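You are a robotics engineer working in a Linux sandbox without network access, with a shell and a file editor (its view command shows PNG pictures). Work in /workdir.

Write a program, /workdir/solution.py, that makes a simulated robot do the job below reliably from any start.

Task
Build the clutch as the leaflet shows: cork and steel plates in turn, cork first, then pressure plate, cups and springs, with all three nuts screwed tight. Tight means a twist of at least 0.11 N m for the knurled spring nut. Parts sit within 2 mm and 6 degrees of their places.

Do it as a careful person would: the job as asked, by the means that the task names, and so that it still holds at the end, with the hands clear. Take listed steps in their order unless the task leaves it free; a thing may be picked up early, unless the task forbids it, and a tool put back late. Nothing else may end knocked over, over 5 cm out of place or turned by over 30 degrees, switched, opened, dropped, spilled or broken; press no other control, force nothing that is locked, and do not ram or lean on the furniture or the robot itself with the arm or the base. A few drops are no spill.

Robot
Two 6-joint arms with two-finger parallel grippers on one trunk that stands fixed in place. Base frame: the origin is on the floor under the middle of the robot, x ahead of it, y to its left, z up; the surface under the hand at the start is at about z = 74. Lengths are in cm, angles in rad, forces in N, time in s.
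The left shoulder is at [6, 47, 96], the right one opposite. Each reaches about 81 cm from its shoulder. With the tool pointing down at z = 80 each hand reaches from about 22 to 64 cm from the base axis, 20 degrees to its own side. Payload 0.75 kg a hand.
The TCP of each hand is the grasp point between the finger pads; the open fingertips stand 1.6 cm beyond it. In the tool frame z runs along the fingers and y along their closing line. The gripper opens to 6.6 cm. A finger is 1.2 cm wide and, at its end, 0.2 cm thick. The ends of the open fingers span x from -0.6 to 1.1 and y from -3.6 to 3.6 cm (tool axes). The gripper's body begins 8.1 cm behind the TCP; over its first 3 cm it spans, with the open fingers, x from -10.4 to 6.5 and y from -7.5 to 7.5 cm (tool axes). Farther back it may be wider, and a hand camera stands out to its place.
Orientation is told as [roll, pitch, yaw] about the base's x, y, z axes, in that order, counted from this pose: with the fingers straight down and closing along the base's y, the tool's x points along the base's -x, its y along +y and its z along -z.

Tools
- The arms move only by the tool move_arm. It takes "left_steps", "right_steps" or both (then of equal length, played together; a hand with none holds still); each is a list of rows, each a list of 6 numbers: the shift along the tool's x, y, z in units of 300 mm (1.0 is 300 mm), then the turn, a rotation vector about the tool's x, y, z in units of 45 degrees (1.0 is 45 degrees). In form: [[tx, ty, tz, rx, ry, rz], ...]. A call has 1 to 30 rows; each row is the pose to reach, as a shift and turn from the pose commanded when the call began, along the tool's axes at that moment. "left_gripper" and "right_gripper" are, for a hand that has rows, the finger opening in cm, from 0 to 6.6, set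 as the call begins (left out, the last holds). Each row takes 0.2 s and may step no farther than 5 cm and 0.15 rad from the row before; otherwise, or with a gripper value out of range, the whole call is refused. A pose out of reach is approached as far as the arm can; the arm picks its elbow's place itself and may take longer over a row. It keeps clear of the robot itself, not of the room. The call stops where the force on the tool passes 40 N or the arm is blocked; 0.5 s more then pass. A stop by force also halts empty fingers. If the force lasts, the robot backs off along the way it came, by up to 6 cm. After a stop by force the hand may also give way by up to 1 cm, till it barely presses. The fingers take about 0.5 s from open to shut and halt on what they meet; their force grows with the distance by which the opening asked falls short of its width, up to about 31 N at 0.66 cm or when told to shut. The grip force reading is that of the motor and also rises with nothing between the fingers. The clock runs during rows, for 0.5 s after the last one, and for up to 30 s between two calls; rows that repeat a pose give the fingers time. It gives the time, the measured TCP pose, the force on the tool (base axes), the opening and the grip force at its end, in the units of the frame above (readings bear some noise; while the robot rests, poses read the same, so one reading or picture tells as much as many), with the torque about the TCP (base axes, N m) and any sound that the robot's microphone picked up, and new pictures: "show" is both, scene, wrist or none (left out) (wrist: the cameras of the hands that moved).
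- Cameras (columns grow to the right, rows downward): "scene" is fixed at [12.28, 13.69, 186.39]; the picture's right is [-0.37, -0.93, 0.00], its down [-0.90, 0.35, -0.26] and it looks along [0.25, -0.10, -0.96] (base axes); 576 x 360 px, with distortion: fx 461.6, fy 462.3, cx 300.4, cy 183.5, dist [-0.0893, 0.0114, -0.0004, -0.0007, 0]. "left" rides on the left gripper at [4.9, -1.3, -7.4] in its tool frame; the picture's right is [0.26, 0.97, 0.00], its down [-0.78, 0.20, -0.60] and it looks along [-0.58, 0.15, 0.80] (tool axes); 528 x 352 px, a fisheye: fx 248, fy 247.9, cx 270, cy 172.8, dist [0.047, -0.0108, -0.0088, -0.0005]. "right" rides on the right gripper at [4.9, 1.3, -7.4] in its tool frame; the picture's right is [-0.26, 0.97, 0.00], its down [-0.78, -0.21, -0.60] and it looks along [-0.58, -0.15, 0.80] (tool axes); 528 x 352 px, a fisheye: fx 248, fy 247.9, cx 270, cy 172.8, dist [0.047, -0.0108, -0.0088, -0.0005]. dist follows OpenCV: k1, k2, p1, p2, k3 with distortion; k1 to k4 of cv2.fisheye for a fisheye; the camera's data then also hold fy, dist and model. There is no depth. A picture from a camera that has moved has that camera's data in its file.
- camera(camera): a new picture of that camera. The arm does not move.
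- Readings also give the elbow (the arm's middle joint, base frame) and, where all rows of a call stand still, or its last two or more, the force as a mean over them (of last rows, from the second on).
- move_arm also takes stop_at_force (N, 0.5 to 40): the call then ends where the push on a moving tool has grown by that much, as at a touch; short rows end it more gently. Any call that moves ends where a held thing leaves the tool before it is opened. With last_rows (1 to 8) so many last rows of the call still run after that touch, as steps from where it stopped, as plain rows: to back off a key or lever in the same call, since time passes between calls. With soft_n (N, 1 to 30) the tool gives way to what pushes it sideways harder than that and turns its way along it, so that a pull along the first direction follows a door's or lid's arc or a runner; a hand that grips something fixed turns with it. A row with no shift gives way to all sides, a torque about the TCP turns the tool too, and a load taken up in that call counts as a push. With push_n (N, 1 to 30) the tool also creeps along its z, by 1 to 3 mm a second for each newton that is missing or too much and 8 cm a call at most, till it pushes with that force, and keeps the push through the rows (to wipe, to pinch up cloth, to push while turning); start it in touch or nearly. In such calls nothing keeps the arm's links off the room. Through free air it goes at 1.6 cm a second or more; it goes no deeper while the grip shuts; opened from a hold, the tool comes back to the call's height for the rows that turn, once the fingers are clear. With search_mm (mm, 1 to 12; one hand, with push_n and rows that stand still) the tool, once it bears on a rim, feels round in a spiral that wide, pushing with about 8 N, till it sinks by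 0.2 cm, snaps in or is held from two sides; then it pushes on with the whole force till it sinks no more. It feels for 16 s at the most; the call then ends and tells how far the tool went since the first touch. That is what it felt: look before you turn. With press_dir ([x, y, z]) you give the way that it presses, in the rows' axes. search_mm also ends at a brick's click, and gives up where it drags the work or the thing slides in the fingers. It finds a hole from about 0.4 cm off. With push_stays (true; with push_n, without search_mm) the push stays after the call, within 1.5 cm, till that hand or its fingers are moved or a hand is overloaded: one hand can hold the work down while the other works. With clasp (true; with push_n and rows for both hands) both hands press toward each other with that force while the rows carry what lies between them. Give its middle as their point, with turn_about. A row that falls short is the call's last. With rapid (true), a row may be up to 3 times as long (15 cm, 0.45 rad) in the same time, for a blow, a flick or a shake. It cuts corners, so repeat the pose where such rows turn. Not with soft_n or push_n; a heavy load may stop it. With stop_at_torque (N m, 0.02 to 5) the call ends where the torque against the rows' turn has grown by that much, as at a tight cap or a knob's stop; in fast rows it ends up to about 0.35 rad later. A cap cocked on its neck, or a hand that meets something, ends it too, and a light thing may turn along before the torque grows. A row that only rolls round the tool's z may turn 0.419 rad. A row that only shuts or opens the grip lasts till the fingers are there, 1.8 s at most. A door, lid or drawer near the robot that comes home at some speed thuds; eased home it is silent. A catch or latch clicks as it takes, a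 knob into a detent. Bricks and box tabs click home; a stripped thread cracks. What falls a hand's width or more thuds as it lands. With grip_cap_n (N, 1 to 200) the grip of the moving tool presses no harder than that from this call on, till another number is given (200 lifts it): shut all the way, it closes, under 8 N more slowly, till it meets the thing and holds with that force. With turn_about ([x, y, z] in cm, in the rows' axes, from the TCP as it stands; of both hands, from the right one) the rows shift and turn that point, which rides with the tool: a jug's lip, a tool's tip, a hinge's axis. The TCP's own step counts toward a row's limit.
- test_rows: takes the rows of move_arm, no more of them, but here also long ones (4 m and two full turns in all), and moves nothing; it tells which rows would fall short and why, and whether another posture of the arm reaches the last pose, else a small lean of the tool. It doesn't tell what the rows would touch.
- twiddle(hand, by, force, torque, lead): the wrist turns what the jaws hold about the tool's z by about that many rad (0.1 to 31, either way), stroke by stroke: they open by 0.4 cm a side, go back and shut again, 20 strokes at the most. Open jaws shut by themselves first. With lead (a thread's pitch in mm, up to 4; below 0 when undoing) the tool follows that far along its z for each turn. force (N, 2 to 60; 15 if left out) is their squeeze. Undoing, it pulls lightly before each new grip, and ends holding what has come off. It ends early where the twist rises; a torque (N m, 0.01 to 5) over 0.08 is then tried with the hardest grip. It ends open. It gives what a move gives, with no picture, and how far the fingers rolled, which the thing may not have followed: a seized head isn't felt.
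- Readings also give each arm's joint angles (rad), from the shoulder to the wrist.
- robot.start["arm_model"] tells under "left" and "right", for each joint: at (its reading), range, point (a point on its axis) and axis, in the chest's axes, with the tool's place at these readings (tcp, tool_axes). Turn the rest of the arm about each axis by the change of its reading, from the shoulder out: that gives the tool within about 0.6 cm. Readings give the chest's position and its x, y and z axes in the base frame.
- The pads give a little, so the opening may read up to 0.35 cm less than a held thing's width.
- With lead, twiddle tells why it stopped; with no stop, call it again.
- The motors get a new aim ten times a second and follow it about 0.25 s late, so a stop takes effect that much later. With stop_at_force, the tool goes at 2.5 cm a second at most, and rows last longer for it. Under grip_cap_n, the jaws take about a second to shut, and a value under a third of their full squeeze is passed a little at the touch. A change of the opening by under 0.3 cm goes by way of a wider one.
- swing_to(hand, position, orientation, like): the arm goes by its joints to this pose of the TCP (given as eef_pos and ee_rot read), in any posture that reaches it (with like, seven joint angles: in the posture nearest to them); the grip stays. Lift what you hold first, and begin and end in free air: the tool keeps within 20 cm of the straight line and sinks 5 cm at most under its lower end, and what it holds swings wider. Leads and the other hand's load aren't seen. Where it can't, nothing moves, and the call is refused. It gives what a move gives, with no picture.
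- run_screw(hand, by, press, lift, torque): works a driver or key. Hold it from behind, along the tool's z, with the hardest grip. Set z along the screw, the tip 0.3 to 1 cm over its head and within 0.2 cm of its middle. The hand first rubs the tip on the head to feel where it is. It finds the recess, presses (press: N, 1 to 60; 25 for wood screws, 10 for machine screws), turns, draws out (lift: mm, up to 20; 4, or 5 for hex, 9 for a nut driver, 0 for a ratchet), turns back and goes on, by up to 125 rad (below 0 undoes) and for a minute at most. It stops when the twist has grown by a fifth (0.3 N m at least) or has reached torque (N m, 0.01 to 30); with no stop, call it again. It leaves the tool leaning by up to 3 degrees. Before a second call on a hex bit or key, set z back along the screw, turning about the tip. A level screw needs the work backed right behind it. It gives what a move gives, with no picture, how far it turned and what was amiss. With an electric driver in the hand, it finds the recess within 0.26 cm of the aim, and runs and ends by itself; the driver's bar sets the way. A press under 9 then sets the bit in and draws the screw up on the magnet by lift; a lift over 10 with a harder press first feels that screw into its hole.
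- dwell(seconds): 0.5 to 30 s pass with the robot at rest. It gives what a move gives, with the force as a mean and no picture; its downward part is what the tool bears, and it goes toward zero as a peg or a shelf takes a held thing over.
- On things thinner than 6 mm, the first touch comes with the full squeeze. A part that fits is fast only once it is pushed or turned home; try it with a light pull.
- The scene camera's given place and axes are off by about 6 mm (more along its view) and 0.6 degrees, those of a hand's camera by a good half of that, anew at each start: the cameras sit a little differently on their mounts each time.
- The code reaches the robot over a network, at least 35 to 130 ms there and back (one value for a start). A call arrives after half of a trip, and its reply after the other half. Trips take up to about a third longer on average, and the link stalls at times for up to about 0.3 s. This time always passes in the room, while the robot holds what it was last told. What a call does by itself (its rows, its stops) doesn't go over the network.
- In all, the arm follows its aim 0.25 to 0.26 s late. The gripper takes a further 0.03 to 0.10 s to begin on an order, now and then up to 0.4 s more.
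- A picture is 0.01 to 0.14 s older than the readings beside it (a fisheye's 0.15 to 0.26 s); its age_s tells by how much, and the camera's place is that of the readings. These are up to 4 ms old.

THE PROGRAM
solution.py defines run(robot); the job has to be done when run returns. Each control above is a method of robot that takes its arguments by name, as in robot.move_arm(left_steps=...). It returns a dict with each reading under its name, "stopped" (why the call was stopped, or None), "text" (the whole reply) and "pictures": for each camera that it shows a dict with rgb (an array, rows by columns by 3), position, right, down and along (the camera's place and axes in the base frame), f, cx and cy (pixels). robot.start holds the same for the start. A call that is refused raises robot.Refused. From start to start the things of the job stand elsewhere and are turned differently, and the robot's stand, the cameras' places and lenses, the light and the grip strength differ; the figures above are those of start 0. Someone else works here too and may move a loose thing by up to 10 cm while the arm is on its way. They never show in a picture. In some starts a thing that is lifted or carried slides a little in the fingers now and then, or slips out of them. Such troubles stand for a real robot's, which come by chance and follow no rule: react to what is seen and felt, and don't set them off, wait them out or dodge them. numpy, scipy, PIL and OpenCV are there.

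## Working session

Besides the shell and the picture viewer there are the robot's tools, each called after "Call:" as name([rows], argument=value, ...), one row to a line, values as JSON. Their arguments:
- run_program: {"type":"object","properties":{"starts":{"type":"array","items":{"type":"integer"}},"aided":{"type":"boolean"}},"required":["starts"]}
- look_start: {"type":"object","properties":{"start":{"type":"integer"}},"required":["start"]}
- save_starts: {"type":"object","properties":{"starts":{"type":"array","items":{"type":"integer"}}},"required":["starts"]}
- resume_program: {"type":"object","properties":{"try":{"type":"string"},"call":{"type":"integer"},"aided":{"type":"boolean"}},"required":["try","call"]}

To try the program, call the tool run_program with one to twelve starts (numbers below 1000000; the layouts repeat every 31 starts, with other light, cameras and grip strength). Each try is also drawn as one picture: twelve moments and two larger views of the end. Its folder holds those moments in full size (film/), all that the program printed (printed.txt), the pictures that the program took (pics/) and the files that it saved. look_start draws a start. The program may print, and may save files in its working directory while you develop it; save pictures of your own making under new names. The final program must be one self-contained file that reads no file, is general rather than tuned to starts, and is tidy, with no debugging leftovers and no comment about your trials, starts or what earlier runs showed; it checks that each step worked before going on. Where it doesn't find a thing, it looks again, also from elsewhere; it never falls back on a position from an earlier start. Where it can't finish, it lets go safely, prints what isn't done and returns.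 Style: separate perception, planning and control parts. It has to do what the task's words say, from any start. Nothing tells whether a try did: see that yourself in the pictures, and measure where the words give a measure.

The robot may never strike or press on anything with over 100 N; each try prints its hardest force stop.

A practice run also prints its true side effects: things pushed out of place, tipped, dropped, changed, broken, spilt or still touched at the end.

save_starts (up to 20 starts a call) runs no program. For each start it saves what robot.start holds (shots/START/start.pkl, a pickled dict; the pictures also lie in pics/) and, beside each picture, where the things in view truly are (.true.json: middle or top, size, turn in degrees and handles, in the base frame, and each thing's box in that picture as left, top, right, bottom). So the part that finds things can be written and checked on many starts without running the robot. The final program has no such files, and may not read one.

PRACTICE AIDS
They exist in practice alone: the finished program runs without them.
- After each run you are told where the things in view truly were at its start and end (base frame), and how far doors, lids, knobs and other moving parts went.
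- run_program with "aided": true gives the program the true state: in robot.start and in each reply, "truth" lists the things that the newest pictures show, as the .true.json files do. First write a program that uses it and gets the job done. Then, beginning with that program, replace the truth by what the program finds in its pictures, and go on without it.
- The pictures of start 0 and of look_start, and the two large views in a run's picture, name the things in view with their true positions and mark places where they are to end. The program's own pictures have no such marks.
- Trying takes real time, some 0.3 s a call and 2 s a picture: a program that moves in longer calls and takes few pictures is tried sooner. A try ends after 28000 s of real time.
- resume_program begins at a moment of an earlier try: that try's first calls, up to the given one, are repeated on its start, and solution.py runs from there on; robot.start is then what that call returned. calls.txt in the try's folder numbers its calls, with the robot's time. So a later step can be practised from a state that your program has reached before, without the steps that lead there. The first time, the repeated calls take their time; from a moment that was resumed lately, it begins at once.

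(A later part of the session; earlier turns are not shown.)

```bash
cd /workdir; cat src/h_space.py src/i_plan.py
```

```text
# --------------------------------------------------------------------------
# Planning: where a hand can be, and how it gets there
# --------------------------------------------------------------------------

def lattice(low, high, spacing):
    """Points on the faces of a box."""
    axes = [np.linspace(a, b, 2 + int((b - a) / spacing)) for a, b in zip(low, high)]
    points = np.array(list(itertools.product(*axes)))
    return points[box_distance(points, low, high) > -1e-6]


HAND_BODY = np.concatenate([
    lattice((-2.9, -7.5, -11), (2.9, 7.5, -7), 3), lattice((3.8, -2.9, -9), (6.6, 2.9, -6.2), 2.5),
    lattice((-10.5, -2.3, -15), (-5.5, 2.3, -10), 3), lattice((-3.5, -3.5, -23), (3.5, 3.5, -12), 5)])


def finger_points(gap):
    """Points on both fingers, in the tool's frame."""
    shape, points = Fingertips(gap), []
    for side, rise in itertools.product((-1, 1), (0, 0.3, 0.7, 1.1, 1.5, 2, 2.6, 3.3, 4, 5, 6.5)):
        corners = shape.corners(side, rise)
        points += list(np.linspace(corners[::2], corners[1::2], 5))
    return np.concatenate(points)


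def pointing(yaw, lean=0.0, toward=0.0):
    """A tool's rotation: its camera looks along yaw, and its fingers lean off the vertical toward a heading."""
    return rot_z(toward) @ rot_y(-lean) @ rot_z(yaw - toward) @ DOWNWARD


class Space:
    """Knows which poses the arms reach and how far these keep from the things on the table."""

    LOW = np.array([-2.0, -1.2, 0.3, -1.9, 0.3, -2.8])
    HIGH = np.array([2.0, 1.36, 2.75, 1.9, 2.12, 2.8])

    def __init__(self, scene):
        self.scene, self.calibration = scene, scene.calibration

    def bearing(self, hand, point):
        offset = point - self.calibration.linkage[hand].shoulder
        return np.arctan2(offset[1], offset[0])

    def strain(self, hand, tool):
        """How awkward a pose is for an arm; infinite where it is out of reach."""
        joints = self.calibration.joints(hand, tool)
        room = np.minimum(joints - self.LOW, self.HIGH - joints)
        if room.min() < 0:
            return np.inf
        return np.sum(np.maximum(0.3 - room, 0)) + 0.08 * joints[3] ** 2 + 0.03 * joints[5] ** 2

    def gaps(self, points, ignore=(), enough=3.0):
        """The distance from each point to the table and the things on it, as far as it matters."""
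        gaps = np.minimum(points[:, 2] - TABLE, enough)
        for thing in self.scene.things():
            if thing not in ignore:
                near = np.linalg.norm(points - thing.pose[:3, 3], axis=1) < thing.shape.size + enough
                if near.any():
                    gaps[near] = np.minimum(gaps[near], thing.shape.distance(apply(inverse(thing.pose), points[near])))
        return gaps

    def clearance(self, points, ignore=()):
        return self.gaps(points, ignore).min()

    def view(self, hand, target, distance, spin=0.0):
        """A free pose whose camera sees a target clear of the fingers, the wrist turned by about spin."""
        bearing, points = self.bearing(hand, target), np.r_[HAND_BODY, finger_points(6.6)]
        eye, sight = self.calibration.lens(hand)[:3, 3], unit(np.array([-0.33, 0.09 * SIDES[hand], 1.0]))
        options = []
        for lean, twist, back in itertools.product(np.arange(-14, 56, 7) * DEG, np.arange(-2, 3) * 0.5, (0, 4, 8)):
            rotation = pointing(bearing + spin + twist, lean, bearing)
            tool = pose(rotation, target - rotation @ (eye + (distance + back) * sight))
            slant = np.arccos(-(rotation @ sight)[2])
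            options.append((self.strain(hand, tool) + slant + 0.3 * abs(twist) + 0.05 * back, len(options), tool))
        for cost, _, tool in sorted(options):
            if np.isfinite(cost) and self.clearance(apply(tool, points)) > 2:
                return tool
        return None

    def route(self, hand, start, goal, points):
        """Joint readings that lead from one posture to another, high enough for points that ride with the tool."""
        ends = [self.calibration.tool(hand, joints) for joints in (start, goal)]
        needed = min([2.0] + [self.clearance(apply(tool, points)) - 0.3 for tool in ends])
        best = (-np.inf, None)
        for level in (0, 84, 88, 92, 97, 103):
            corners = [self.calibration.joints(hand, raised(tool, level - tool[2, 3]), 0.35)
                       for tool in ends if level > tool[2, 3]]
            corners = [np.clip(joints, self.LOW, self.HIGH) for joints in corners] + [goal]
            least = min(self.clearance(apply(self.calibration.tool(hand, joints), points))
                        for a, b in zip([start] + corners, corners)
                        for joints in np.linspace(a, b, 3 + int(np.abs(b - a) @ [20, 20, 12, 8, 8, 4])))
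            if least >= needed:
                return corners
            best = max(best, (least, corners), key=lambda option: option[0])
        return best[1]


# --------------------------------------------------------------------------
# Planning: which hand takes a part, how, and where to
# --------------------------------------------------------------------------

Hold = namedtuple("Hold", "tool pinch width lean")
Seat = namedtuple("Seat", "shape pose stud")
Move = namedtuple("Move", "cost hand hold grasp place")
ROOM = 0.7


def hold_at(point, yaw, lean, depth, width, across=0.3):
    """A hold with a point of the part between the pads, so deep in from the fingertips."""
    rotation, pinch = pointing(yaw, lean, yaw), np.array([across, 0, Fingertips.end - depth])
    return Hold(pose(rotation, point - rotation @ pinch), pinch, width, lean)


def holds(shape):
    """The ways to hold a part, apart from those that its symmetry adds."""
    if isinstance(shape, PressurePlate):
        return [hold_at(0.95 * UP, yaw, lean, 0.45, 2 * shape.knob)
                for yaw in np.arange(0, 120, 15) * DEG for lean in np.array([0, 15, 30]) * DEG]
    if isinstance(shape, Plate):
        angle, outer = (0, shape.tab_end) if isinstance(shape, CorkPlate) else (np.pi / 6, shape.outer)
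        point = (outer + shape.inner) / 2 * heading(angle) - shape.thick / 2 * UP
        return [hold_at(point, angle + side * np.pi / 2, lean, shape.thick / 2 + 0.2, outer - shape.inner)
                for side in (-1, 1) for lean in np.array([0, 15, 30, -15]) * DEG]
    return [hold_at((shape.top - shape.grip) * UP, 0, lean * DEG, 0.3 + 0.1 * (lean == 0), 2 * shape.rim,
                    0.24 if isinstance(shape, Nut) and not lean else 0.3)
            for lean in (0, 15, 30, 40, 48, 60, 75, 90, -15, -30, -40, -48, -60, -75, -90)]


def turns(shape):
    """The turns that leave a part as it is."""
    count = shape.symmetry or 24
    spins = [pose(rot_z(2 * np.pi * k / count)) for k in range(count)]
    flipped = [pose(rot_x(np.pi)) @ spin for spin in spins]
    return spins + flipped if shape.reversible else spins


def seats(basket):
    """Where the parts belong in the basket's frame, in the order of the leaflet."""
    places, level = [], basket.floor
    for shape in [CorkPlate(), SteelPlate()] * 3 + [CorkPlate(), PressurePlate()]:
        level += shape.thick
        yaw = {CorkPlate: 0, SteelPlate: np.pi / 6, PressurePlate: basket.first_stud}[type(shape)]
        places.append(Seat(shape, flat_pose(0, 0, level, yaw), None))
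    cup_bottom = level + Cup.flange - Cup.length
    for shape, bottom in ((Cup(), cup_bottom), (Spring(), cup_bottom + Cup.floor), (Nut(), basket.stud_top)):
        places += [Seat(shape, flat_pose(*stud, bottom - shape.bottom), k) for k, stud in enumerate(basket.studs())]
    return places


def crowding(gaps, wanted):
    """The cost of fingers that come nearer to things than wanted."""
    if gaps.min() < -0.35:
        return np.inf
    return 3 * max(wanted - gaps.min(), 0) + 6 * max(-gaps.min(), 0) + np.maximum(wanted - gaps, 0).sum() / 10


class Planner:
    """Chooses hands, holds and resting places."""

    HOVER = 4.5

    def __init__(self, scene, space):
        self.scene, self.space = scene, space

    def reach_cost(self, hand, tool):
        if tool[2, 2] > -0.45:
            return np.inf
        return max(self.space.strain(hand, tool), self.space.strain(hand, raised(tool, self.HOVER)))

    def cheapest(self, hand, tools, room_cost):
        """The best of some tool poses: first by reach, then by the room for the hand."""
        best = (np.inf, None)
        for cost, k in sorted((self.reach_cost(hand, tool), k) for k, tool in enumerate(tools)):
            if cost >= best[0]:
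                break
            best = min(best, (cost + room_cost(tools[k]), k), key=lambda option: option[0])
        return best

    def on_table(self, hand, hold, part, place):
        """The cost of holding a part at a place on the table, and the part's best turn there."""
        fingers = finger_points(hold.width + ROOM)

        def room_cost(tool):
            if self.space.clearance(apply(tool, HAND_BODY), [part]) < 0.7:
                return np.inf
            return crowding(self.space.gaps(apply(tool, fingers), [part], 1.0), 0.4) + 8 * tool[2, 1] ** 2

        places = [place @ turn for turn in turns(part.shape)]
        cost, k = self.cheapest(hand, [turned @ hold.tool for turned in places], room_cost)
        return cost, None if k is None else places[k]

    def release_height(self, seat, held):
        """How far over its seat a part has to be let go, for the fingertips to stay clear."""
        basket, tips = self.scene.basket.shape, Fingertips(1.0).corners(1, 0)
        lowest = apply(seat.pose @ inverse(held), tips)[:, 2].min()
        return max(max(basket.hub_top, basket.level) + 0.2 - lowest, seat.shape.drop)

    def in_basket(self, hand, hold, seat):
        """The cost of bringing a part to its seat, and the part's best turn there."""
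        basket, fingers = self.scene.basket, finger_points(hold.width + 0.5)
        if isinstance(seat.shape, Nut):
            if hold.lean:
                return np.inf, None

        def room_cost(tool):
            if self.space.clearance(apply(tool, HAND_BODY)) < 0.7:
                return np.inf
            return crowding(basket.shape.close_distance(apply(inverse(basket.pose) @ tool, fingers), seat.stud), 0.25)

        height = self.release_height(seat, inverse(hold.tool))
        places = [seat.pose @ turn for turn in turns(seat.shape) if turn[2, 2] > 0]
        cost, k = self.cheapest(hand, [raised(basket.pose @ place, height) @ hold.tool for place in places], room_cost)
        return cost + abs(hold.lean) * (3 if isinstance(seat.shape, Plate) else 1), None if k is None else places[k]

    def hold_cost(self, hand, hold):
        """Rings are best seen on the side away from the camera; a level hand is the most exact."""
        return 0.3 * (inverse(hold.tool)[1, 3] * SIDES[hand] < -1) + 0.3 * abs(hold.lean)

    def grasps(self, part, place):
        """For each hand and hold, the cheapest way to hold a part that lies at a place."""
        options = {}
        for hand, (k, hold) in itertools.product(SIDES, enumerate(holds(part.shape))):
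            cost, turned = self.on_table(hand, hold, part, place)
            if np.isfinite(cost):
                options[hand, k] = Move(cost + self.hold_cost(hand, hold), hand, hold, turned, None)
        return options

    def direct(self, grasps, seat_costs):
        return min((move._replace(cost=move.cost + seat_costs[key][0], place=seat_costs[key][1])
                    for key, move in grasps.items()), key=lambda move: move.cost, default=NO_MOVE)

    def seat_costs(self, seat):
        return {(hand, k): self.in_basket(hand, hold, seat)
                for hand in SIDES for k, hold in enumerate(holds(seat.shape))}

    def carry(self, grasps, part, place):
        """The cheapest way to set a part down at a place."""
        best = NO_MOVE
        for move in sorted(grasps.values(), key=lambda move: move.cost):
            if move.cost < best.cost:
                cost, turned = self.on_table(move.hand, move.hold, part, place)
                best = min(best, move._replace(cost=move.cost + cost, place=turned), key=lambda move: move.cost)
        return best

    def stations(self, part):
        """Free places at which a part can rest upright."""
        shape, others = part.shape, [thing for thing in self.scene.parts if thing is not part]
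        if isinstance(shape, Plate):
            places = [raised(tray.pose @ flat_pose(*slot, Tray.rail_top, yaw), shape.thick)
                      for tray in self.scene.trays.values() for slot in tray.shape.slots()
                      for yaw in [np.pi / 2 if isinstance(shape, CorkPlate) else 0]]
            return [place for place in places if all(
                apart(place, other.pose) > 5.6 + min(other.shape.size, 5.6) for other in others)]
        middle = blend(*(tray.pose for tray in self.scene.trays.values()), 0.5)
        points = apply(middle, [(x, y, 0) for x in np.arange(-12, 12.1, 3) for y in np.arange(-42, 42.1, 3)])
        ring = np.concatenate([arc(radius, 0.3, 12)[0] for radius in (0.1, 0.6, 1.5, 2.4)])
        places = []
        for point in points:
            foot = np.array([*point[:2], self.scene.support(point)])
            level = all(self.scene.support(foot + 1.5 * heading(a)) == foot[2] for a in np.arange(4) * np.pi / 2)
            if level and self.space.clearance(foot + ring, [part]) > 0.25:
                places.append(flat_pose(*foot - shape.bottom * UP))
        return places

    def to_seat(self, part, seat):
        """The next move of a part on its way to its seat; its place is in the basket's frame if it gets there."""
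        grasps, seat_costs = self.grasps(part, part.pose), self.seat_costs(seat)
        best, last = self.direct(grasps, seat_costs), True
        if best.cost < 3:
            return best, last
        hands = {hand for (hand, _), (cost, _) in seat_costs.items() if np.isfinite(cost)}
        shoulders = [self.space.calibration.linkage[hand].shoulder for hand in hands | {hand for hand, _ in grasps}]
        total = best.cost
        for place in sorted(self.stations(part), key=lambda place: max(
                np.linalg.norm(place[:3, 3] - shoulder) for shoulder in shoulders))[:6]:
            first = self.carry(grasps, part, place)
            if first.cost + 2 < total:
                cost = first.cost + 2 + self.direct(self.grasps(part, place), seat_costs).cost
                if cost < total:
                    total, best, last = cost, first, False
        return best, last

    def aside(self, part):
        """The cheapest move of a part to a free place."""
        grasps = self.grasps(part, part.pose)
        return min((self.carry(grasps, part, place) for place in self.stations(part) if apart(place, part.pose) > 8),
                   key=lambda move: move.cost, default=NO_MOVE)


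NO_MOVE = Move(np.inf, None, None, None, None)
```

```bash
cd /workdir; cat src/k_arm.py src/l_work.py exp/e5.py exp/e7.py
```

```text
# --------------------------------------------------------------------------
# Control: one arm
# --------------------------------------------------------------------------

class Arm:
    """Moves one hand to true poses.

    A joint follows its aim only once that lies beyond the joint's friction (PLAY) and its
    sag, so the aims are led by that much; `slack` is where each aim lies within the play.
    """

    PLAY = np.array([4.0, 5.0, 5.0, 2.5, 2.5, 4.0]) * 1e-3
    LOADED_PLAY = np.array([0.0, 0.011, 0.0, 0.0, 0.0, 0.0])
    LIGHT = np.array([0, 0, 0, 1, 1, 1])
    SAG = np.array([-0.022, -0.02, 0.0])
    ROW_SHIFT, ROW_TURN, MOST_ROWS = 4.0, 0.13, 30

    def __init__(self, robot, hand, calibration):
        self.robot, self.hand, self.calibration = robot, hand, calibration
        self.linkage = calibration.linkage[hand]
        self.slack = np.zeros(6)
        self.read(robot.start)

    def read(self, reply):
        self.joints = self.linkage.joints(read_tool(reply, self.hand))
        self.gap = reply[self.hand + "_finger_gap"]
        self.force = np.array(reply[self.hand + "_contact_force"])
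        self.reply = reply

    def tool(self):
        return self.calibration.tool(self.hand, self.joints)

    def joints_for(self, tool):
        return self.calibration.joints(self.hand, tool)

    def play(self, joints):
        return self.PLAY + self.LOADED_PLAY * self.linkage.levers(joints)[0]

    def aim(self, joints, slack):
        aim = joints + slack
        aim[Calibration.SAGGING] += self.SAG * self.linkage.levers(joints)
        return aim

    def aims(self, path):
        """The poses to command for passing through joint readings, and the readings and slack at the end."""
        slack, before = self.slack * self.LIGHT, self.joints
        poses = [self.linkage.forward(self.aim(self.joints, self.slack))]
        for joints in path:
            moving = np.abs(joints - before) > 4e-4
            slack = np.where(moving, self.play(joints) * np.sign(joints - before), slack)
            before = np.where(moving, joints, before)
            last, following = poses[-1], self.linkage.forward(self.aim(before, slack))
            step = step_between(last, following)
            count = 1 + int(max(np.linalg.norm(step[:3]) / 4.9, np.linalg.norm(step[3:]) / 0.147))
            poses += [blend(last, following, (k + 1) / count) for k in range(count)]
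        return poses, before, slack

    def send(self, steps, gap=None, **options):
        """Plays steps from the commanded pose, in cm and rad along the tool's axes."""
        rows = [list(np.r_[step[:3] / 30, step[3:] / (np.pi / 4)]) for step in np.array(steps, float)]
        if gap is not None:
            options[self.hand + "_gripper"] = float(np.clip(gap, 0, 6.6))
        self.read(self.robot.move_arm(**{self.hand + "_steps": rows}, **options))

    def follow(self, path, gap=None, rest=0, **options):
        """Passes through joint readings, one a row, and stays at the last for `rest` more rows."""
        poses, joints, slack = self.aims(path)
        if len(poses) - 1 + rest > self.MOST_ROWS:
            part = min(len(path) * 2 // 3, self.MOST_ROWS - 4)
            self.follow(path[:part], gap, **{**options, "show": "none"})
            return self.follow(path[part:], None, rest, **options)
        self.send([step_between(poses[0], aim) for aim in poses[1:] + poses[-1:] * rest], gap, **options)
        self.slack = np.clip(slack + joints - self.joints, -self.play(joints), self.play(joints))
        if self.reply["stopped"] and not any(name.startswith("stop_at") for name in options):
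            raise Setback(self.reply["stopped"])

    def rows_for(self, start, end, stride):
        step = step_between(start, end)
        return 1 + int(max(np.linalg.norm(step[:3]) / stride, np.linalg.norm(step[3:]) / self.ROW_TURN))

    def glide(self, tool, stride=2.0, **options):
        """Goes straight to a pose."""
        start = self.tool()
        count = self.rows_for(start, tool, stride)
        self.follow([self.joints_for(blend(start, tool, (k + 1) / count)) for k in range(count)], **options)

    def travel(self, waypoints, **options):
        """Goes through joint readings, easing in and out."""
        corners = np.array([self.joints] + list(waypoints))
        fine = np.concatenate([np.linspace(a, b, 20, endpoint=False) for a, b in zip(corners, corners[1:])]
                              + [corners[-1:]])
        tools = [self.linkage.forward(joints) for joints in fine]
        steps = np.array([step_between(a, b) for a, b in zip(tools, tools[1:])])
        costs = np.maximum(np.linalg.norm(steps[:, :3], axis=1) / self.ROW_SHIFT,
                           np.linalg.norm(steps[:, 3:], axis=1) / self.ROW_TURN) + 1e-9
        progress = np.r_[0, np.cumsum(costs)]
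        count = int(progress[-1] + 3)
        pace = np.minimum(np.minimum(np.arange(count), np.arange(count)[::-1]) * 0.35 + 0.3, 1.0)
        marks = np.cumsum(pace) / pace.sum() * progress[-1]
        self.follow(np.array([np.interp(marks, progress, column) for column in fine.T]).T, **options)

    def miss(self, tool, point):
        """How far a point that rides with the tool is from where a pose would put it, and the turn about the vertical."""
        return self.miss_at(self.joints, tool, point)

    def miss_at(self, joints, tool, point):
        now = self.calibration.tool(self.hand, joints)
        return np.r_[apply(tool, point) - apply(now, point), turn_vector(tool[:3, :3] @ now[:3, :3].T)[2]]

    def edge(self, tool, point, stride=1.0, **options):
        """Brings a riding point to its place: the height by the arm, the rest by the wrist, which has little play."""
        rise = self.miss(tool, point)[2]
        joints = self.joints_for(raised(self.tool(), rise)) if abs(rise) > 0.12 else self.joints.copy()
        for _ in range(2):
            axes, pivots = (rows[3:] for rows in self.linkage.axes(joints + self.calibration.offsets(self.hand, joints)))
            answer = np.c_[np.cross(axes, apply(tool, point) - pivots)[:, :2], axes[:, 2]].T
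            joints[3:] += np.linalg.solve(answer, self.miss_at(joints, tool, point)[[0, 1, 3]])
        count = 1 + int(max(abs(rise) / stride, np.abs(joints - self.joints).max() / self.ROW_TURN))
        self.follow(np.linspace(self.joints, joints, count + 1)[1:], **options)

    def settle(self, tool, point, within=0.07, tries=4):
        """Corrects the hand till the readings put a riding point over its place."""
        for _ in range(tries):
            miss = self.miss(tool, point)
            if np.hypot(miss[0], miss[1]) < within and abs(miss[3]) < 0.012:
                return
            self.edge(raised(tool, -miss[2]), point)

    def grip(self, gap, **options):
        self.follow([self.joints], gap, rest=2, **options)

    def shot(self):
        """The picture of the last reply."""
        return Shot(self.hand, self.joints, self.gap, self.reply["pictures"][self.hand])


# --------------------------------------------------------------------------
# Control: looking, picking up and putting down
# --------------------------------------------------------------------------

class Load:
    """A part in a hand, and its pose in the tool's frame."""

    def __init__(self, part, hold, held):
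        self.part, self.hold, self.held = part, hold, held
        self.shape = part.shape

    def points(self):
        return apply(self.held, self.shape.extent())

    def foot(self):
        """The middle of the part's underside, in the tool's frame."""
        return apply(self.held, self.shape.bottom * UP)


class Worker:
    """Does the single steps of the job, with one arm at a time."""

    def __init__(self, robot):
        self.robot = robot
        self.scene = Scene(robot.start)
        self.space = Space(self.scene)
        self.planner = Planner(self.scene, self.space)
        self.arms = {hand: Arm(robot, hand, self.scene.calibration) for hand in SIDES}
        self.arm, self.load = None, None
        self.parked = set()

    def use(self, hand):
        """Makes a hand the working one, with the other out of its way."""
        for other in set(SIDES) - {hand} - self.parked:
            self.arm = self.arms[other]
            self.go(pose(DOWNWARD, (32, 50 * SIDES[other], 100)))
        self.arm, self.parked = self.arms[hand], set(SIDES) - {hand}

    def go(self, tool, **options):
        arm = self.arm
        points = [HAND_BODY, finger_points(max(arm.gap, options.get("gap") or 0))[::3]]
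        points += [self.load.points()] if self.load else []
        arm.travel(self.space.route(arm.hand, arm.joints, arm.joints_for(tool), np.concatenate(points)), **options)

    def picture(self):
        return self.scene.calibration.picture(self.arm.shot())

    def look(self, target, distance, spin=0.0):
        """Takes a picture of a point, if the working hand can."""
        tool = self.space.view(self.arm.hand, np.asarray(target, float), distance, spin)
        if tool is None:
            return None
        self.go(tool, gap=6.6, **SEE)
        return self.picture()

    def sight(self, part, reach):
        """Finds a loose part anew in the newest picture."""
        fit = self.scene.refit(self.picture(), part, reach)
        note('sight', part.shape.name, tell(fit.pose), '%.2f %d' % (fit.support, fit.count), step_between(part.pose, fit.pose)[:3], true_near(self, part.shape, fit.pose))
        if fit.support < part.shape.least_support:
            raise Setback("the %s is not where it was" % part.shape.name)
        change = fit.pose @ inverse(part.pose)
        part.pose = fit.pose
        return change

    def pick(self, part, move):
        arm, hold = self.arm, move.hold
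        tool = move.grasp @ hold.tool
        self.go(raised(tool, Planner.HOVER), gap=max(hold.width + ROOM, 4.0), **SEE)
        tool = self.sight(part, 1.2) @ tool
        arm.glide(raised(tool, 2.0), 1.0, **SEE)
        tool = self.sight(part, 0.4) @ tool
        arm.edge(raised(tool, 1.0), hold.pinch, gap=hold.width + ROOM + 0.3)
        arm.settle(tool, hold.pinch, 0.12)
        arm.edge(tool, hold.pinch)
        note('pick miss', arm.miss(tool, hold.pinch))
        arm.settle(tool, hold.pinch, 0.1, 2)
        arm.grip(0)
        note('gap', arm.gap, 'of', hold.width, arm.miss(tool, hold.pinch))
        if abs(arm.gap - hold.width + 0.12) > 0.35:
            raise Setback("the fingers missed the %s" % part.shape.name)
        gripped = tool @ inverse(hold.tool)
        held = inverse(arm.tool()) @ gripped
        held[1, 3] -= apply(held, apply(hold.tool, hold.pinch))[1]
        self.load = Load(part, hold, held)
        self.scene.parts.remove(part)
        arm.glide(raised(arm.tool(), Planner.HOVER), 1.5, **SEE)
        self.check_load()

    def check_load(self):
        """Finds how the part lies in the fingers now, and gives the picture."""
        load, tool, picture = self.load, self.arm.tool(), self.picture()
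        if self.arm.gap < load.hold.width - 0.6:
            raise Setback("the %s slipped out" % load.shape.name)
        fit = self.scene.refit_held(picture, tool, load.shape, load.held)
        note('held', in_tool(load.held, inverse(tool) @ fit.pose), '%.2f %d' % (fit.support, fit.count), tell(fit.pose), true_near(self, load.shape, fit.pose))
        load.held = inverse(tool) @ fit.pose
        load.part.pose = fit.pose
        return picture

    def let_go(self, sweep=0.0, height=Planner.HOVER):
        """Opens the fingers and lifts them away, after sweeping them away from the part's middle."""
        arm, outward = self.arm, unit(self.arm.tool()[:3, :3] @ ((-self.load.held[:3, 3]) * (0, 1, 0)))
        arm.grip(self.load.hold.width + 0.5)
        pinch, self.load = self.load.hold.pinch, None
        if sweep:
            arm.edge(shifted(arm.tool(), sweep * outward), pinch, rest=1)
        arm.glide(raised(arm.tool(), height), 1.5, **SEE)

    def put_down(self, place):
        arm, load = self.arm, self.load
        self.go(raised(place, Planner.HOVER) @ inverse(load.held), **SEE)
        self.check_load()
        arm.glide(raised(place, 1.2) @ inverse(load.held), 1.2)
        arm.edge(raised(place, 0.05) @ inverse(load.held), load.foot(), 0.5)
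        note('put miss', arm.miss(place @ inverse(load.held), load.foot()))
        load.part.pose = shifted(place, np.r_[apply(arm.tool(), load.foot())[:2] - place[:2, 3], 0])
        self.scene.parts.append(load.part)
        self.let_go()
        self.sight(load.part, 0.8)

    def over_seat(self, place, bottom):
        """The tool's pose with the held part's underside at this height over its place in the basket."""
        lifted = raised(place, bottom - place[2, 3] - self.load.shape.bottom)
        return self.scene.basket.pose @ lifted @ inverse(self.load.held)

    def check_aim(self, settled):
        fit = self.scene.refit_basket(self.check_load(), [self.load.part], settled)
        note('  in basket', tell(inverse(fit.pose) @ self.arm.tool() @ self.load.held), '%.2f %d' % (fit.support, fit.count), tell(fit.pose), true_near(self, Basket, fit.pose))
        return fit.support > 0.4 and fit.count > 25

    def line_up(self, place, bottom, settled):
        """Lowers the held part to a height, and centres it there by what the camera sees."""
        arm = self.arm
        arm.edge(self.over_seat(place, bottom), self.load.foot())
        arm.settle(self.over_seat(place, bottom), self.load.foot(), 0.1)
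        arm.follow([arm.joints], show="wrist")
        if not self.check_aim(settled) and not settled:
            raise Setback("the basket is not where it was")
        arm.settle(self.over_seat(place, bottom), self.load.foot())
        note('lined', arm.miss(self.over_seat(place, bottom), self.load.foot()))

    def bring(self, place):
        """Brings the held part to just over the studs, right above its place."""
        self.go(self.over_seat(place, 12.0), **SEE)
        self.check_aim(False)
        self.arm.glide(self.over_seat(place, 10.2), 1.0)
        self.line_up(place, Basket.stud_top + 0.6, False)

    def insert(self, seat, place):
        arm = self.arm
        self.bring(place)
        self.line_up(place, Basket.wall_top + 0.45, True)
        height = self.planner.release_height(seat._replace(pose=place), self.load.held)
        tool = self.over_seat(place, place[2, 3] + seat.shape.bottom + height)
        arm.edge(tool, self.load.foot(), 0.5)
        note('insert miss', arm.miss(tool, self.load.foot()), arm.force, 'drop', height)
        self.let_go(0.4 * isinstance(seat.shape, SteelPlate))


SEE = {"rest": 2, "show": "wrist"}


KIND={'cork plate':CorkPlate,'steel plate':SteelPlate,'pressure plate':PressurePlate,'spring cup':Cup,'clutch spring':Spring,'knurled spring nut':Nut}
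def marks(w,shot,wide=False):
    cal=w.scene.calibration;pic=cal.picture(shot)
    for t in list(w.scene.trays.values())+([w.scene.basket] if w.scene.basket else []):
        P=t.shape.edges(pic.eye_in(t.pose))[0]
        if pic.shows(pic.project(apply(t.pose,P))).mean()<.35: continue
        f=nearby_fit(pic,t.shape,t.pose,doubt(1,1,2,2))
        if wide and t is not w.scene.basket: f=max(f,find_tray(pic,t.shape,t.pose[:3,3],5),key=merit)
        if merit(f)>(.4 if t is w.scene.basket else .55): cal.note(shot,pic,t,f)
    cal.solve(3 if wide else 1)
def survey(w):
    sc=w.scene;cal=sc.calibration;things=[]
    def gather():
        for t in w.robot.truth:
            things[:]=[o for o in things if np.linalg.norm(np.array(o['centre'])-t['centre'])>.6 or o['name']!=t['name']]+[t]
    for h,side in SIDES.items():
        sh=w.arms[h].shot();cal.learn_mount(sh);pic=cal.picture(sh)
        f=find_tray(pic,Tray(side),np.array([48,10+32*side,TABLE]),22)
        sc.trays[h]=Thing(Tray(side),standing(f.pose));cal.note(sh,pic,sc.trays[h],f)
    cal.solve(4);gather()
    mid=(sc.trays['left'].pose[:3,3]+sc.trays['right'].pose[:3,3])/2
    sc.leaflet=Thing(Leaflet(),flat_pose(mid[0]+15,mid[1],TABLE))
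    for h,side in SIDES.items():
        w.use(h);arm=w.arm;T=sc.trays[h].pose
        for k,(x,y,d,spin) in enumerate([(0,-3,36,0),(-10,4,30,-.7),(7,4,30,.7),(0,-31,34,0),(-14,-24,30,.5),(10,-24,30,-.5),(0,-3,28,1.6),(0,-3,28,-1.6)]):
            if w.look(apply(T,(x,y*side,1)),d,spin*side) is None: continue
            marks(w,arm.shot(),k<2);gather()
            if k==3 and h=='left':
                f=find_basket(w.picture(),Basket(),mid,16);assert merit(f)>.38
                sc.basket=Thing(Basket(),standing(f.pose));V=pose(pointing(0,15*DEG),(mid[0]-10,mid[1]+8,102))
                arm.glide(V if w.space.strain(h,V)<9 else arm.tool(),**SEE)
                f=find_leaflet(w.picture(),Leaflet(),flat_pose(mid[0]+18,mid[1],TABLE));sc.leaflet.pose=standing(f.pose)
    cal.solve(3);return things
def inventory(w,things):
    b=[t for t in things if 'basket' in t['name']][0];G=w.scene.basket.pose@inverse(flat_pose(*b['centre'][:2],TABLE,b['yaw']*DEG))
    for t in things:
        if t['name'] not in KIND: continue
        s=KIND[t['name']]();z=t['foot_top_z']
        if isinstance(s,Plate): P=flat_pose(*t['centre'][:2],z[0]+s.thick,(t['yaw']+{CorkPlate:0,SteelPlate:30,PressurePlate:-30}[type(s)])*DEG)
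        else: P=flat_pose(*t['centre'])
        w.scene.parts.append(Thing(s,G@P))
    note(len(w.scene.parts),'parts')
def close_look(w,part):
    for h in sorted(SIDES,key=lambda h:np.linalg.norm(part.pose[:3,3]-w.scene.calibration.linkage[h].shoulder)):
        w.use(h)
        if w.look(part.pose[:3,3],20 if isinstance(part.shape,Plate) else 14) is not None: w.sight(part,1.5);return
def fetch(w,seat):
    sc=w.scene;free=lambda p:not any(o.pose[2,3]>p.pose[2,3]+.1 and apart(o.pose,p.pose)<9 and isinstance(o.shape,PressurePlate) and isinstance(p.shape,Plate) for o in sc.parts)
    for p in sc.parts:
        if isinstance(seat.shape,SteelPlate) and isinstance(p.shape,PressurePlate) and not all(map(free,sc.parts)):
            close_look(w,p);m=w.planner.aside(p);note('ASIDE',m.cost,m.hand,m.hold.lean/DEG,tell(m.place));w.use(m.hand);w.pick(p,m);w.put_down(m.place);break
    part=min((p for p in sc.parts if type(p.shape) is type(seat.shape)),key=lambda p:apart(p.pose,sc.basket.pose))
    close_look(w,part)
    while True:
        t=time.process_time();m,last=w.planner.to_seat(part,seat);note('MOVE',part.shape.name,'%.2f'%m.cost,m.hand,m.hold.lean/DEG,last,tell(m.place),'cpu %.1f'%(time.process_time()-t))
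        try: w.use(m.hand);w.pick(part,m)
        except Setback as e:
            note('SETBACK',e);print(e);w.load=None;w.arm.glide(raised(w.arm.tool(),3),gap=4)
            if part not in sc.parts: sc.parts.append(part)
            close_look(w,part);continue
        if last: return part,m
        w.put_down(m.place)
def laid(w,seat):
    B=w.scene.basket;pic=w.picture()
    w.scene.refit_basket(pic,[Thing(seat.shape,B.pose@seat.pose)]);f=w.scene.seat_fit(pic,seat)
    note('LAID',tell(f.pose),'want',tell(seat.pose),'%.2f %d'%(f.support,f.count),true_near(w,seat.shape,B.pose@f.pose),true_near(w,Basket,B.pose))
    B.shape.mounted.append(Thing(seat.shape,seat.pose))
def mount(w,seat):
    part,m=fetch(w,seat);w.insert(seat,m.place);laid(w,seat)
def run(robot):
    if robot.start['time']>1: w=restore(robot)
    else: w=Worker(logged(robot));inventory(w,survey(w));checkpoint(w,'survey')
    B=w.scene.basket.shape;B.mounted=[Thing(s.shape,s.pose) for s in seats(B)[:len(B.mounted)]]
    for seat in seats(Basket())[len(B.mounted):14]:
        mount(w,seat);checkpoint(w,seat.shape.name)
def roll(arm,to,pivot,step=.4,**kw):
    d=to-arm.joints[5];n=1+int(abs(d)/step);c=np.r_[pivot[:2],0]
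    arm.send([np.r_[c-rot_z(a)@c,0,0,a] for a in d*np.arange(1,n+1)/n],**kw) if step<.15 else arm.send([np.r_[0,0,0,0,0,a] for a in d*np.arange(1,n+1)/n],turn_about=list(c),**kw)
def nut(w,seat,test):
    part,m=fetch(w,seat);arm=w.arm;h=arm.hand;w.bring(m.place);B=w.scene.basket
    tip=np.array([.24,0,1.6]);foot=w.load.foot();note('foot',foot)
    def at(): return apply(inverse(B.pose)@arm.tool(),tip)-np.r_[m.place[:2,3],0]
    def state(tag): note(tag,'t %.0f'%arm.reply['time'],'tip',at(),'q6 %.2f'%arm.joints[5],'gap',arm.gap,arm.reply[h+'_finger_force'],arm.force,arm.reply[h+'_wrist_torque'][2],true_near(w,Nut,B.pose@m.place)[1:],true_near(w,Basket,B.pose)[2:])
    def regrip(q):
        arm.send([np.zeros(6)]*2,2.3)
        try: roll(arm,q,tip)
        except w.robot.Refused as e: note('refused',e);roll(arm,q,tip,.14)
        state('  back');a=at()
        t=shifted(arm.tool(),(B.pose@pose(None,(*m.place[:2,3],np.clip(a[2],8.35,8.9))))[:3,3]-apply(arm.tool(),tip))
        if not 8.15<a[2]<9.1: arm.edge(t,tip,.5);state('  edged')
        arm.settle(t,tip,.12,2)
        arm.send([np.zeros(6)]*3,0)
    arm.edge(w.over_seat(m.place,8.15),foot,.3,show='wrist');state('down')
    turned=0
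    while turned<5.6*2*np.pi:
        q=arm.joints[5];to=min(2.7,q+5.61*2*np.pi-turned)
        try: roll(arm,to,tip,stop_at_torque=.12)
        except w.robot.Refused as e: note('refused',e);roll(arm,to,tip,.14,stop_at_torque=.12)
        turned+=arm.joints[5]-q;state('turned %.2f'%(turned/2/np.pi))
        if arm.reply['stopped']: break
        regrip(-2.7)
    for k in range(22):
        q=arm.joints[5];roll(arm,q+(.3 if k<4 else .15),tip,.05,show='wrist' if k%2 else 'none');turned+=arm.joints[5]-q;state('slow %.2f'%(turned/2/np.pi))
        if k==17: regrip(-1)
    for tq in test:
        arm.read(w.robot.twiddle(hand=h,by=.6,force=30,torque=tq,lead=1.0));arm.send([np.zeros(6)],show='wrist');state('twiddle %s'%tq)
    arm.send([np.zeros(6)]*2,2.3)
    w.load=None;arm.glide(raised(arm.tool(),4.5),1.5,**SEE);laid(w,seat)
def run(robot):
    w=Worker(logged(robot));inventory(w,survey(w))
    B=w.scene.basket.shape;S=seats(B);B.mounted=[Thing(s.shape,s.pose) for s in S[:7]]
    for k in (7,8,11): mount(w,S[k])
    nut(w,S[14],(.11,.14,.17))
```

```bash
cd /workdir; cat dev/harness.py dev/lib.py dev/tr.py dev/u1.py dev/u2.py dev/mont.py; ls runs; du -sh runs; df -h /workdir | tail -1
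```

```text
# ---- development harness ----
import pickle, time, os, sys, types, glob
np.set_printoptions(suppress=True, linewidth=200, precision=2)
class Logged:
    def __init__(s, robot, n=0):
        s.r = robot; s.Refused = robot.Refused; s.start = robot.start; s.n = n; s.last = robot.start; s.truth = robot.start.get('truth', [])
        s.f = open('log.pkl', 'wb'); pickle.dump(('start', {}, robot.start), s.f); s.f.flush()
    def __getattr__(s, name):
        if name.startswith('_'): raise AttributeError(name)
        def call(**kw):
            s.n += 1
            try: r = getattr(s.r, name)(**kw)
            except s.Refused as e:
                pickle.dump((name, kw, str(e)), s.f); s.f.flush(); raise
            pickle.dump((name, kw, r), s.f); s.f.flush(); s.last = r
            if r.get('pictures'): s.truth = r.get('truth', [])
            if r.get('stopped'): note('STOPPED', r['stopped'][:150])
            odd = [l for l in r['text'].split('\n') if not l.startswith(('time', 'left_', 'right_', 'chest', 'pictures', 'stopped', 'left joints allow', 'right joints allow'))]
            if odd: note('TEXT', ' | '.join(odd)[:400])
            return r
        return call
_notes = open('notes.txt', 'w', buffering=1)
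_robot = []
def note(*a): print('[%d]' % (_robot[0].n if _robot else 0), *a, file=_notes)
def logged(robot, n=0):
    _robot[:] = [Logged(robot, n)]; return _robot[0]
def _module():
    m = types.ModuleType(__name__); m.__dict__.update(globals()); sys.modules[__name__] = m
class _P(pickle.Pickler):
    def persistent_id(s, o): return 'robot' if isinstance(o, Logged) else None
class _U(pickle.Unpickler):
    def persistent_load(s, i): return _robot[0]
    def find_class(s, m, n): return globals()[n] if m == __name__ or m == 'solution' else super().find_class(m, n)
def checkpoint(state, tag=''):
    _module()
    with open('state_%d.pkl' % _robot[0].n, 'wb') as f: _P(f).dump((_robot[0].last['time'], state))
    note('checkpoint', tag)
def restore(robot):
    """the newest checkpoint whose time is that of robot.start"""
    start = os.getcwd().split('_start')[-1]
    for p in sorted(glob.glob('/workdir/runs/*_start%s/state_*.pkl' % start), key=os.path.getmtime)[::-1]:
        if p.startswith(os.getcwd()): continue
        logged(robot, int(p.split('_')[-1][:-4])) if not _robot else None
        with open(p, 'rb') as f: t, state = _U(f).load()
        if abs(t - robot.start['time']) < .3:
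            _robot[0].n = int(p.split('_')[-1][:-4]); note('restored', p); return state
    raise RuntimeError('no checkpoint at %s' % robot.start['time'])
def tell(T): return '%s yaw %.1f lean %.1f' % (T[:3, 3].round(2), yaw_of(T) / DEG, lean_of(T) / DEG)
def in_tool(a, b): return np.r_[b[:3, 3] - a[:3, 3], turn_vector(b[:3, :3] @ a[:3, :3].T) / DEG]
def true_near(w, shape, T):
    c = [t for t in w.robot.truth if t['name'].endswith(shape.name)]
    if not c: return ''
    t = min(c, key=lambda t: np.linalg.norm(t['centre'] - T[:3, 3])); return 'TRUE', t['centre'], t['yaw'], t['tilt']
import os,glob,pickle,json,sys
os.environ['OPENBLAS_NUM_THREADS']='1'
for f in sorted(glob.glob('/workdir/src/*.py')): exec(compile(open(f).read(),f,'exec'))
from mont import load,grid,save,up
np.set_printoptions(suppress=True,linewidth=200,precision=2)
def read_cam(d):
    u,_,v=np.linalg.svd(np.c_[d['right'],d['down'],d['along']]);return pose(u@v,d['position'])
def overlay(pic,items,k=3,crop=None,mask=False,gamma=1):
    im=(255*(np.clip(pic.colour,0,255)/255)**gamma).astype(np.uint8)
    if mask: im[pic.free==0]=im[pic.free==0]//2+np.array([0,0,100],np.uint8)
    im=up(im,k).copy();U=[]
    for it,col in zip(items,[(0,255,0),(255,0,255),(0,255,255),(255,255,0)]*9):
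        P,D,s=it[0].edges(pic.eye_in(it[1]));u=pic.project(apply(it[1],P[s]));u=u[pic.shows(u)];U.append(u)
        for a in u: cv2.circle(im,tuple(int(v) for v in ((a+.5)*k-.5)*4),3,col,-1,cv2.LINE_AA,2)
    if crop:
        u=np.concatenate(U);c=((u.min(0)+u.max(0))/2 if len(u) else np.array([264,100]))
        x0=int(np.clip(c[0]-crop[0]/2,0,528-crop[0]));y0=int(np.clip(c[1]-crop[1]/2,0,352-crop[1]))
        im=im[y0*k:(y0+crop[1])*k,x0*k:(x0+crop[0])*k]
    return np.ascontiguousarray(im)
def label(im,t):
    cv2.putText(im,t,(3,14),0,.5,(0,0,0),3);cv2.putText(im,t,(3,14),0,.5,(255,255,0),1);return im
def shape_bundle(views,names,prior,spreads=(2,1.5,1,1,.8,.7,.7),sig=.3):
    """views: [pic, shape, guess, pose]; tunes class attributes"""
    cls=type(views[0][1]);x0=np.array([getattr(cls,n) for n in names],float)
    for sp in spreads:
        H=np.eye(len(names))/sig**2;x=np.array([getattr(cls,n) for n in names],float);b=H@(x0-x)
        for v in views:
            pic,sh,g,T=v;f=fit_shape(pic,sh,g,prior,(sp,),T);v[3]=T=f.pose
            eye=pic.eye_in(T);P,D,s=sh.edges(eye);s=s&pic.shows(pic.project(apply(T,P)))
            if s.sum()<8: continue
            m,w,J,_=edge_offsets(pic,T,P[s],D[s],sp);S=[];w=w*.15
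            for n in names:
                a=getattr(cls,n);setattr(cls,n,a+1e-4);S.append(np.sum(J[:,:3]*(sh.edges(eye)[0]-P)[s],1)/1e-4);setattr(cls,n,a)
            S=np.array(S).T;A=np.linalg.inv(J.T*w@J+prior);C=S.T*w@J
            H+=S.T*w@S-C@A@C.T;b+=S.T*w@m-C@A@(J.T*w@m+prior@step_between(T,g))
        for n,v in zip(names,x+np.linalg.solve(H,b)): setattr(cls,n,float(v))
    print(', '.join('%s %.3f(%.3f)'%(n,getattr(cls,n),e) for n,e in zip(names,np.sqrt(np.diag(np.linalg.inv(H))))))
def start_pic(S,h):
    d=S['pictures'][h];pic=Picture(d,read_cam(d));f=find_fingertips(pic,read_tool(S,h),S[h+'_finger_gap'])
    for hull in Fingertips(S[h+'_finger_gap']).hulls(): pic.hide(apply(f.pose,hull))
    return pic
def read_log(path):
    L=[]
    with open(glob.glob('/workdir/runs/%s/log.pkl'%path)[0],'rb') as f:
        while True:
            try: L.append(pickle.load(f))
            except EOFError: return L
def shots_of(L,cal):
    return [Shot(h,cal.linkage[h].joints(read_tool(r,h)),r[h+'_finger_gap'],r['pictures'][h]) for n,kw,r in L if isinstance(r,dict) for h in SIDES if h in r.get('pictures',{})]
def standing(p): return flat_pose(p[0,3],p[1,3],TABLE,yaw_of(p))
def calibrate(L,most=40):
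    S=L[0][2];cal=Calibration(S);SH=shots_of(L,cal);tr={};B=None
    for sh in SH[:2]:
        side=SIDES[sh.hand];cal.learn_mount(sh);pic=cal.picture(sh);f=find_tray(pic,Tray(side),np.array([48,10+32*side,74.]),22)
        tr[sh.hand]=Thing(Tray(side),standing(f.pose));cal.note(sh,pic,tr[sh.hand],f)
    cal.solve(4)
    for k,sh in enumerate(SH[2:most]):
        pic=cal.picture(sh)
        for t in tr.values():
            if pic.shows(pic.project(apply(t.pose,t.shape.edges(None)[0]))).mean()<.35: continue
            f=nearby_fit(pic,t.shape,t.pose,doubt(1,1,2,2))
            if merit(f)<.6: f=max(f,find_tray(pic,t.shape,t.pose[:3,3],5),key=merit)
            if merit(f)>.55: cal.note(sh,pic,t,f)
        cal.solve(2)
    return cal,SH,tr
def all_truth(L):
    things=[]
    for n,kw,r in L:
        for t in (r.get('truth',[]) if isinstance(r,dict) else []):
            things=[o for o in things if np.linalg.norm(np.array(o['centre'])-t['centre'])>.6 or o['name']!=t['name']]+[t]
    return things
KIND={'cork plate':CorkPlate,'steel plate':SteelPlate,'pressure plate':PressurePlate,'spring cup':Cup,'clutch spring':Spring,'knurled spring nut':Nut}
class _U(pickle.Unpickler):
    def persistent_load(s,i): return None
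    def find_class(s,m,n):
        if m=='<run_path>': return globals().get(n) or type(n,(),{})
        return super().find_class(m,n)
def state(run,n): return _U(open(glob.glob('/workdir/runs/%s*/state_%d.pkl'%(run,n))[0],'rb')).load()[1]
import json,glob
def truth(s):
    out={}
    for c in ('scene','left','right'):
        for t in json.load(open(f'/workdir/shots/{s}/pics/000_{c}.true.json'))['things']:
            out[(t['name'],tuple(t['centre']))]=t
    return sorted(out.values(),key=lambda t:t['name'])
if __name__=='__main__':
  for s in range(4):
    print('--',s)
    for t in truth(s): print(t['name'],t['centre'],t['size'],t['yaw'],t['tilt'],t['foot_top_z'],{k:v for k,v in t.items() if k not in('name','centre','size','yaw','tilt','foot_top_z','box')})
from lib import *
run=sys.argv[1];a,b=int(sys.argv[2]),int(sys.argv[3]);L=read_log(run);ims=[]
for k in range(a,b+1):
    n,kw,r=L[k]
    if not isinstance(r,dict): print(k,r);continue
    h=kw.get('hand') or ('left' if 'left_steps' in kw else 'right')
    if len(sys.argv)>4: print(k,n,{x:(len(v) if 'steps' in x else v) for x,v in kw.items()},r['time'],r[h+'_eef_pos'],r[h+'_ee_rot'],r[h+'_finger_gap'],r[h+'_finger_force'],r[h+'_contact_force'],r['stopped'])
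    for c,d in r.get('pictures',{}).items(): ims.append(label(np.ascontiguousarray(d['rgb']),str(k)))
save('a',grid(ims,3))
from lib import *
# crops: run k,k,k  x0 y0 w h zoom
ims=[];x0,y0,w,h,z=map(int,sys.argv[1:6])
for a in sys.argv[6:]:
    run,ks=a.split(':');L=read_log(run)
    ks=range(*map(int,ks.split('-'))) if '-' in ks else map(int,ks.split(','))
    for k in ks:
        for c,d in L[k][2].get('pictures',{}).items():
            if c!='scene': ims.append(label(up(np.ascontiguousarray(d['rgb'][y0:y0+h,x0:x0+w]),z),str(k)))
save('a',grid(ims,max(1,1600//(w*z))))
import sys,cv2,numpy as np,pickle
def load(s): return pickle.load(open(f'/workdir/shots/{s}/start.pkl','rb'))
def grid(ims,cols):
    h=max(i.shape[0] for i in ims);w=max(i.shape[1] for i in ims)
    rows=(len(ims)+cols-1)//cols
    o=np.zeros((rows*h,cols*w,3),np.uint8)
    for k,i in enumerate(ims):
        o[k//cols*h:k//cols*h+i.shape[0],k%cols*w:k%cols*w+i.shape[1]]=i
    return o
def save(n,rgb): cv2.imwrite('/workdir/v/'+n+'.png',rgb[...,::-1])
def up(i,k): return cv2.resize(i,None,fx=k,fy=k,interpolation=cv2.INTER_CUBIC)
002_start1
004_start0
005_start11
005_start2
005_start22
005_start6
006_start2
006_start6
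007_start5
007_start7
008_start11
009_start11
010_start11
011_start11
012_start11
012_start24
013_start11
013_start24
013_start26
014_start24
015_start23
015_start24
015_start26
016_start24
016_start26
016_start28
017_start24
017_start26
017_start28
018_start24
018_start26
018_start55
1.5G	runs
/dev/vda        252G  3.1G   79G   4% /
```

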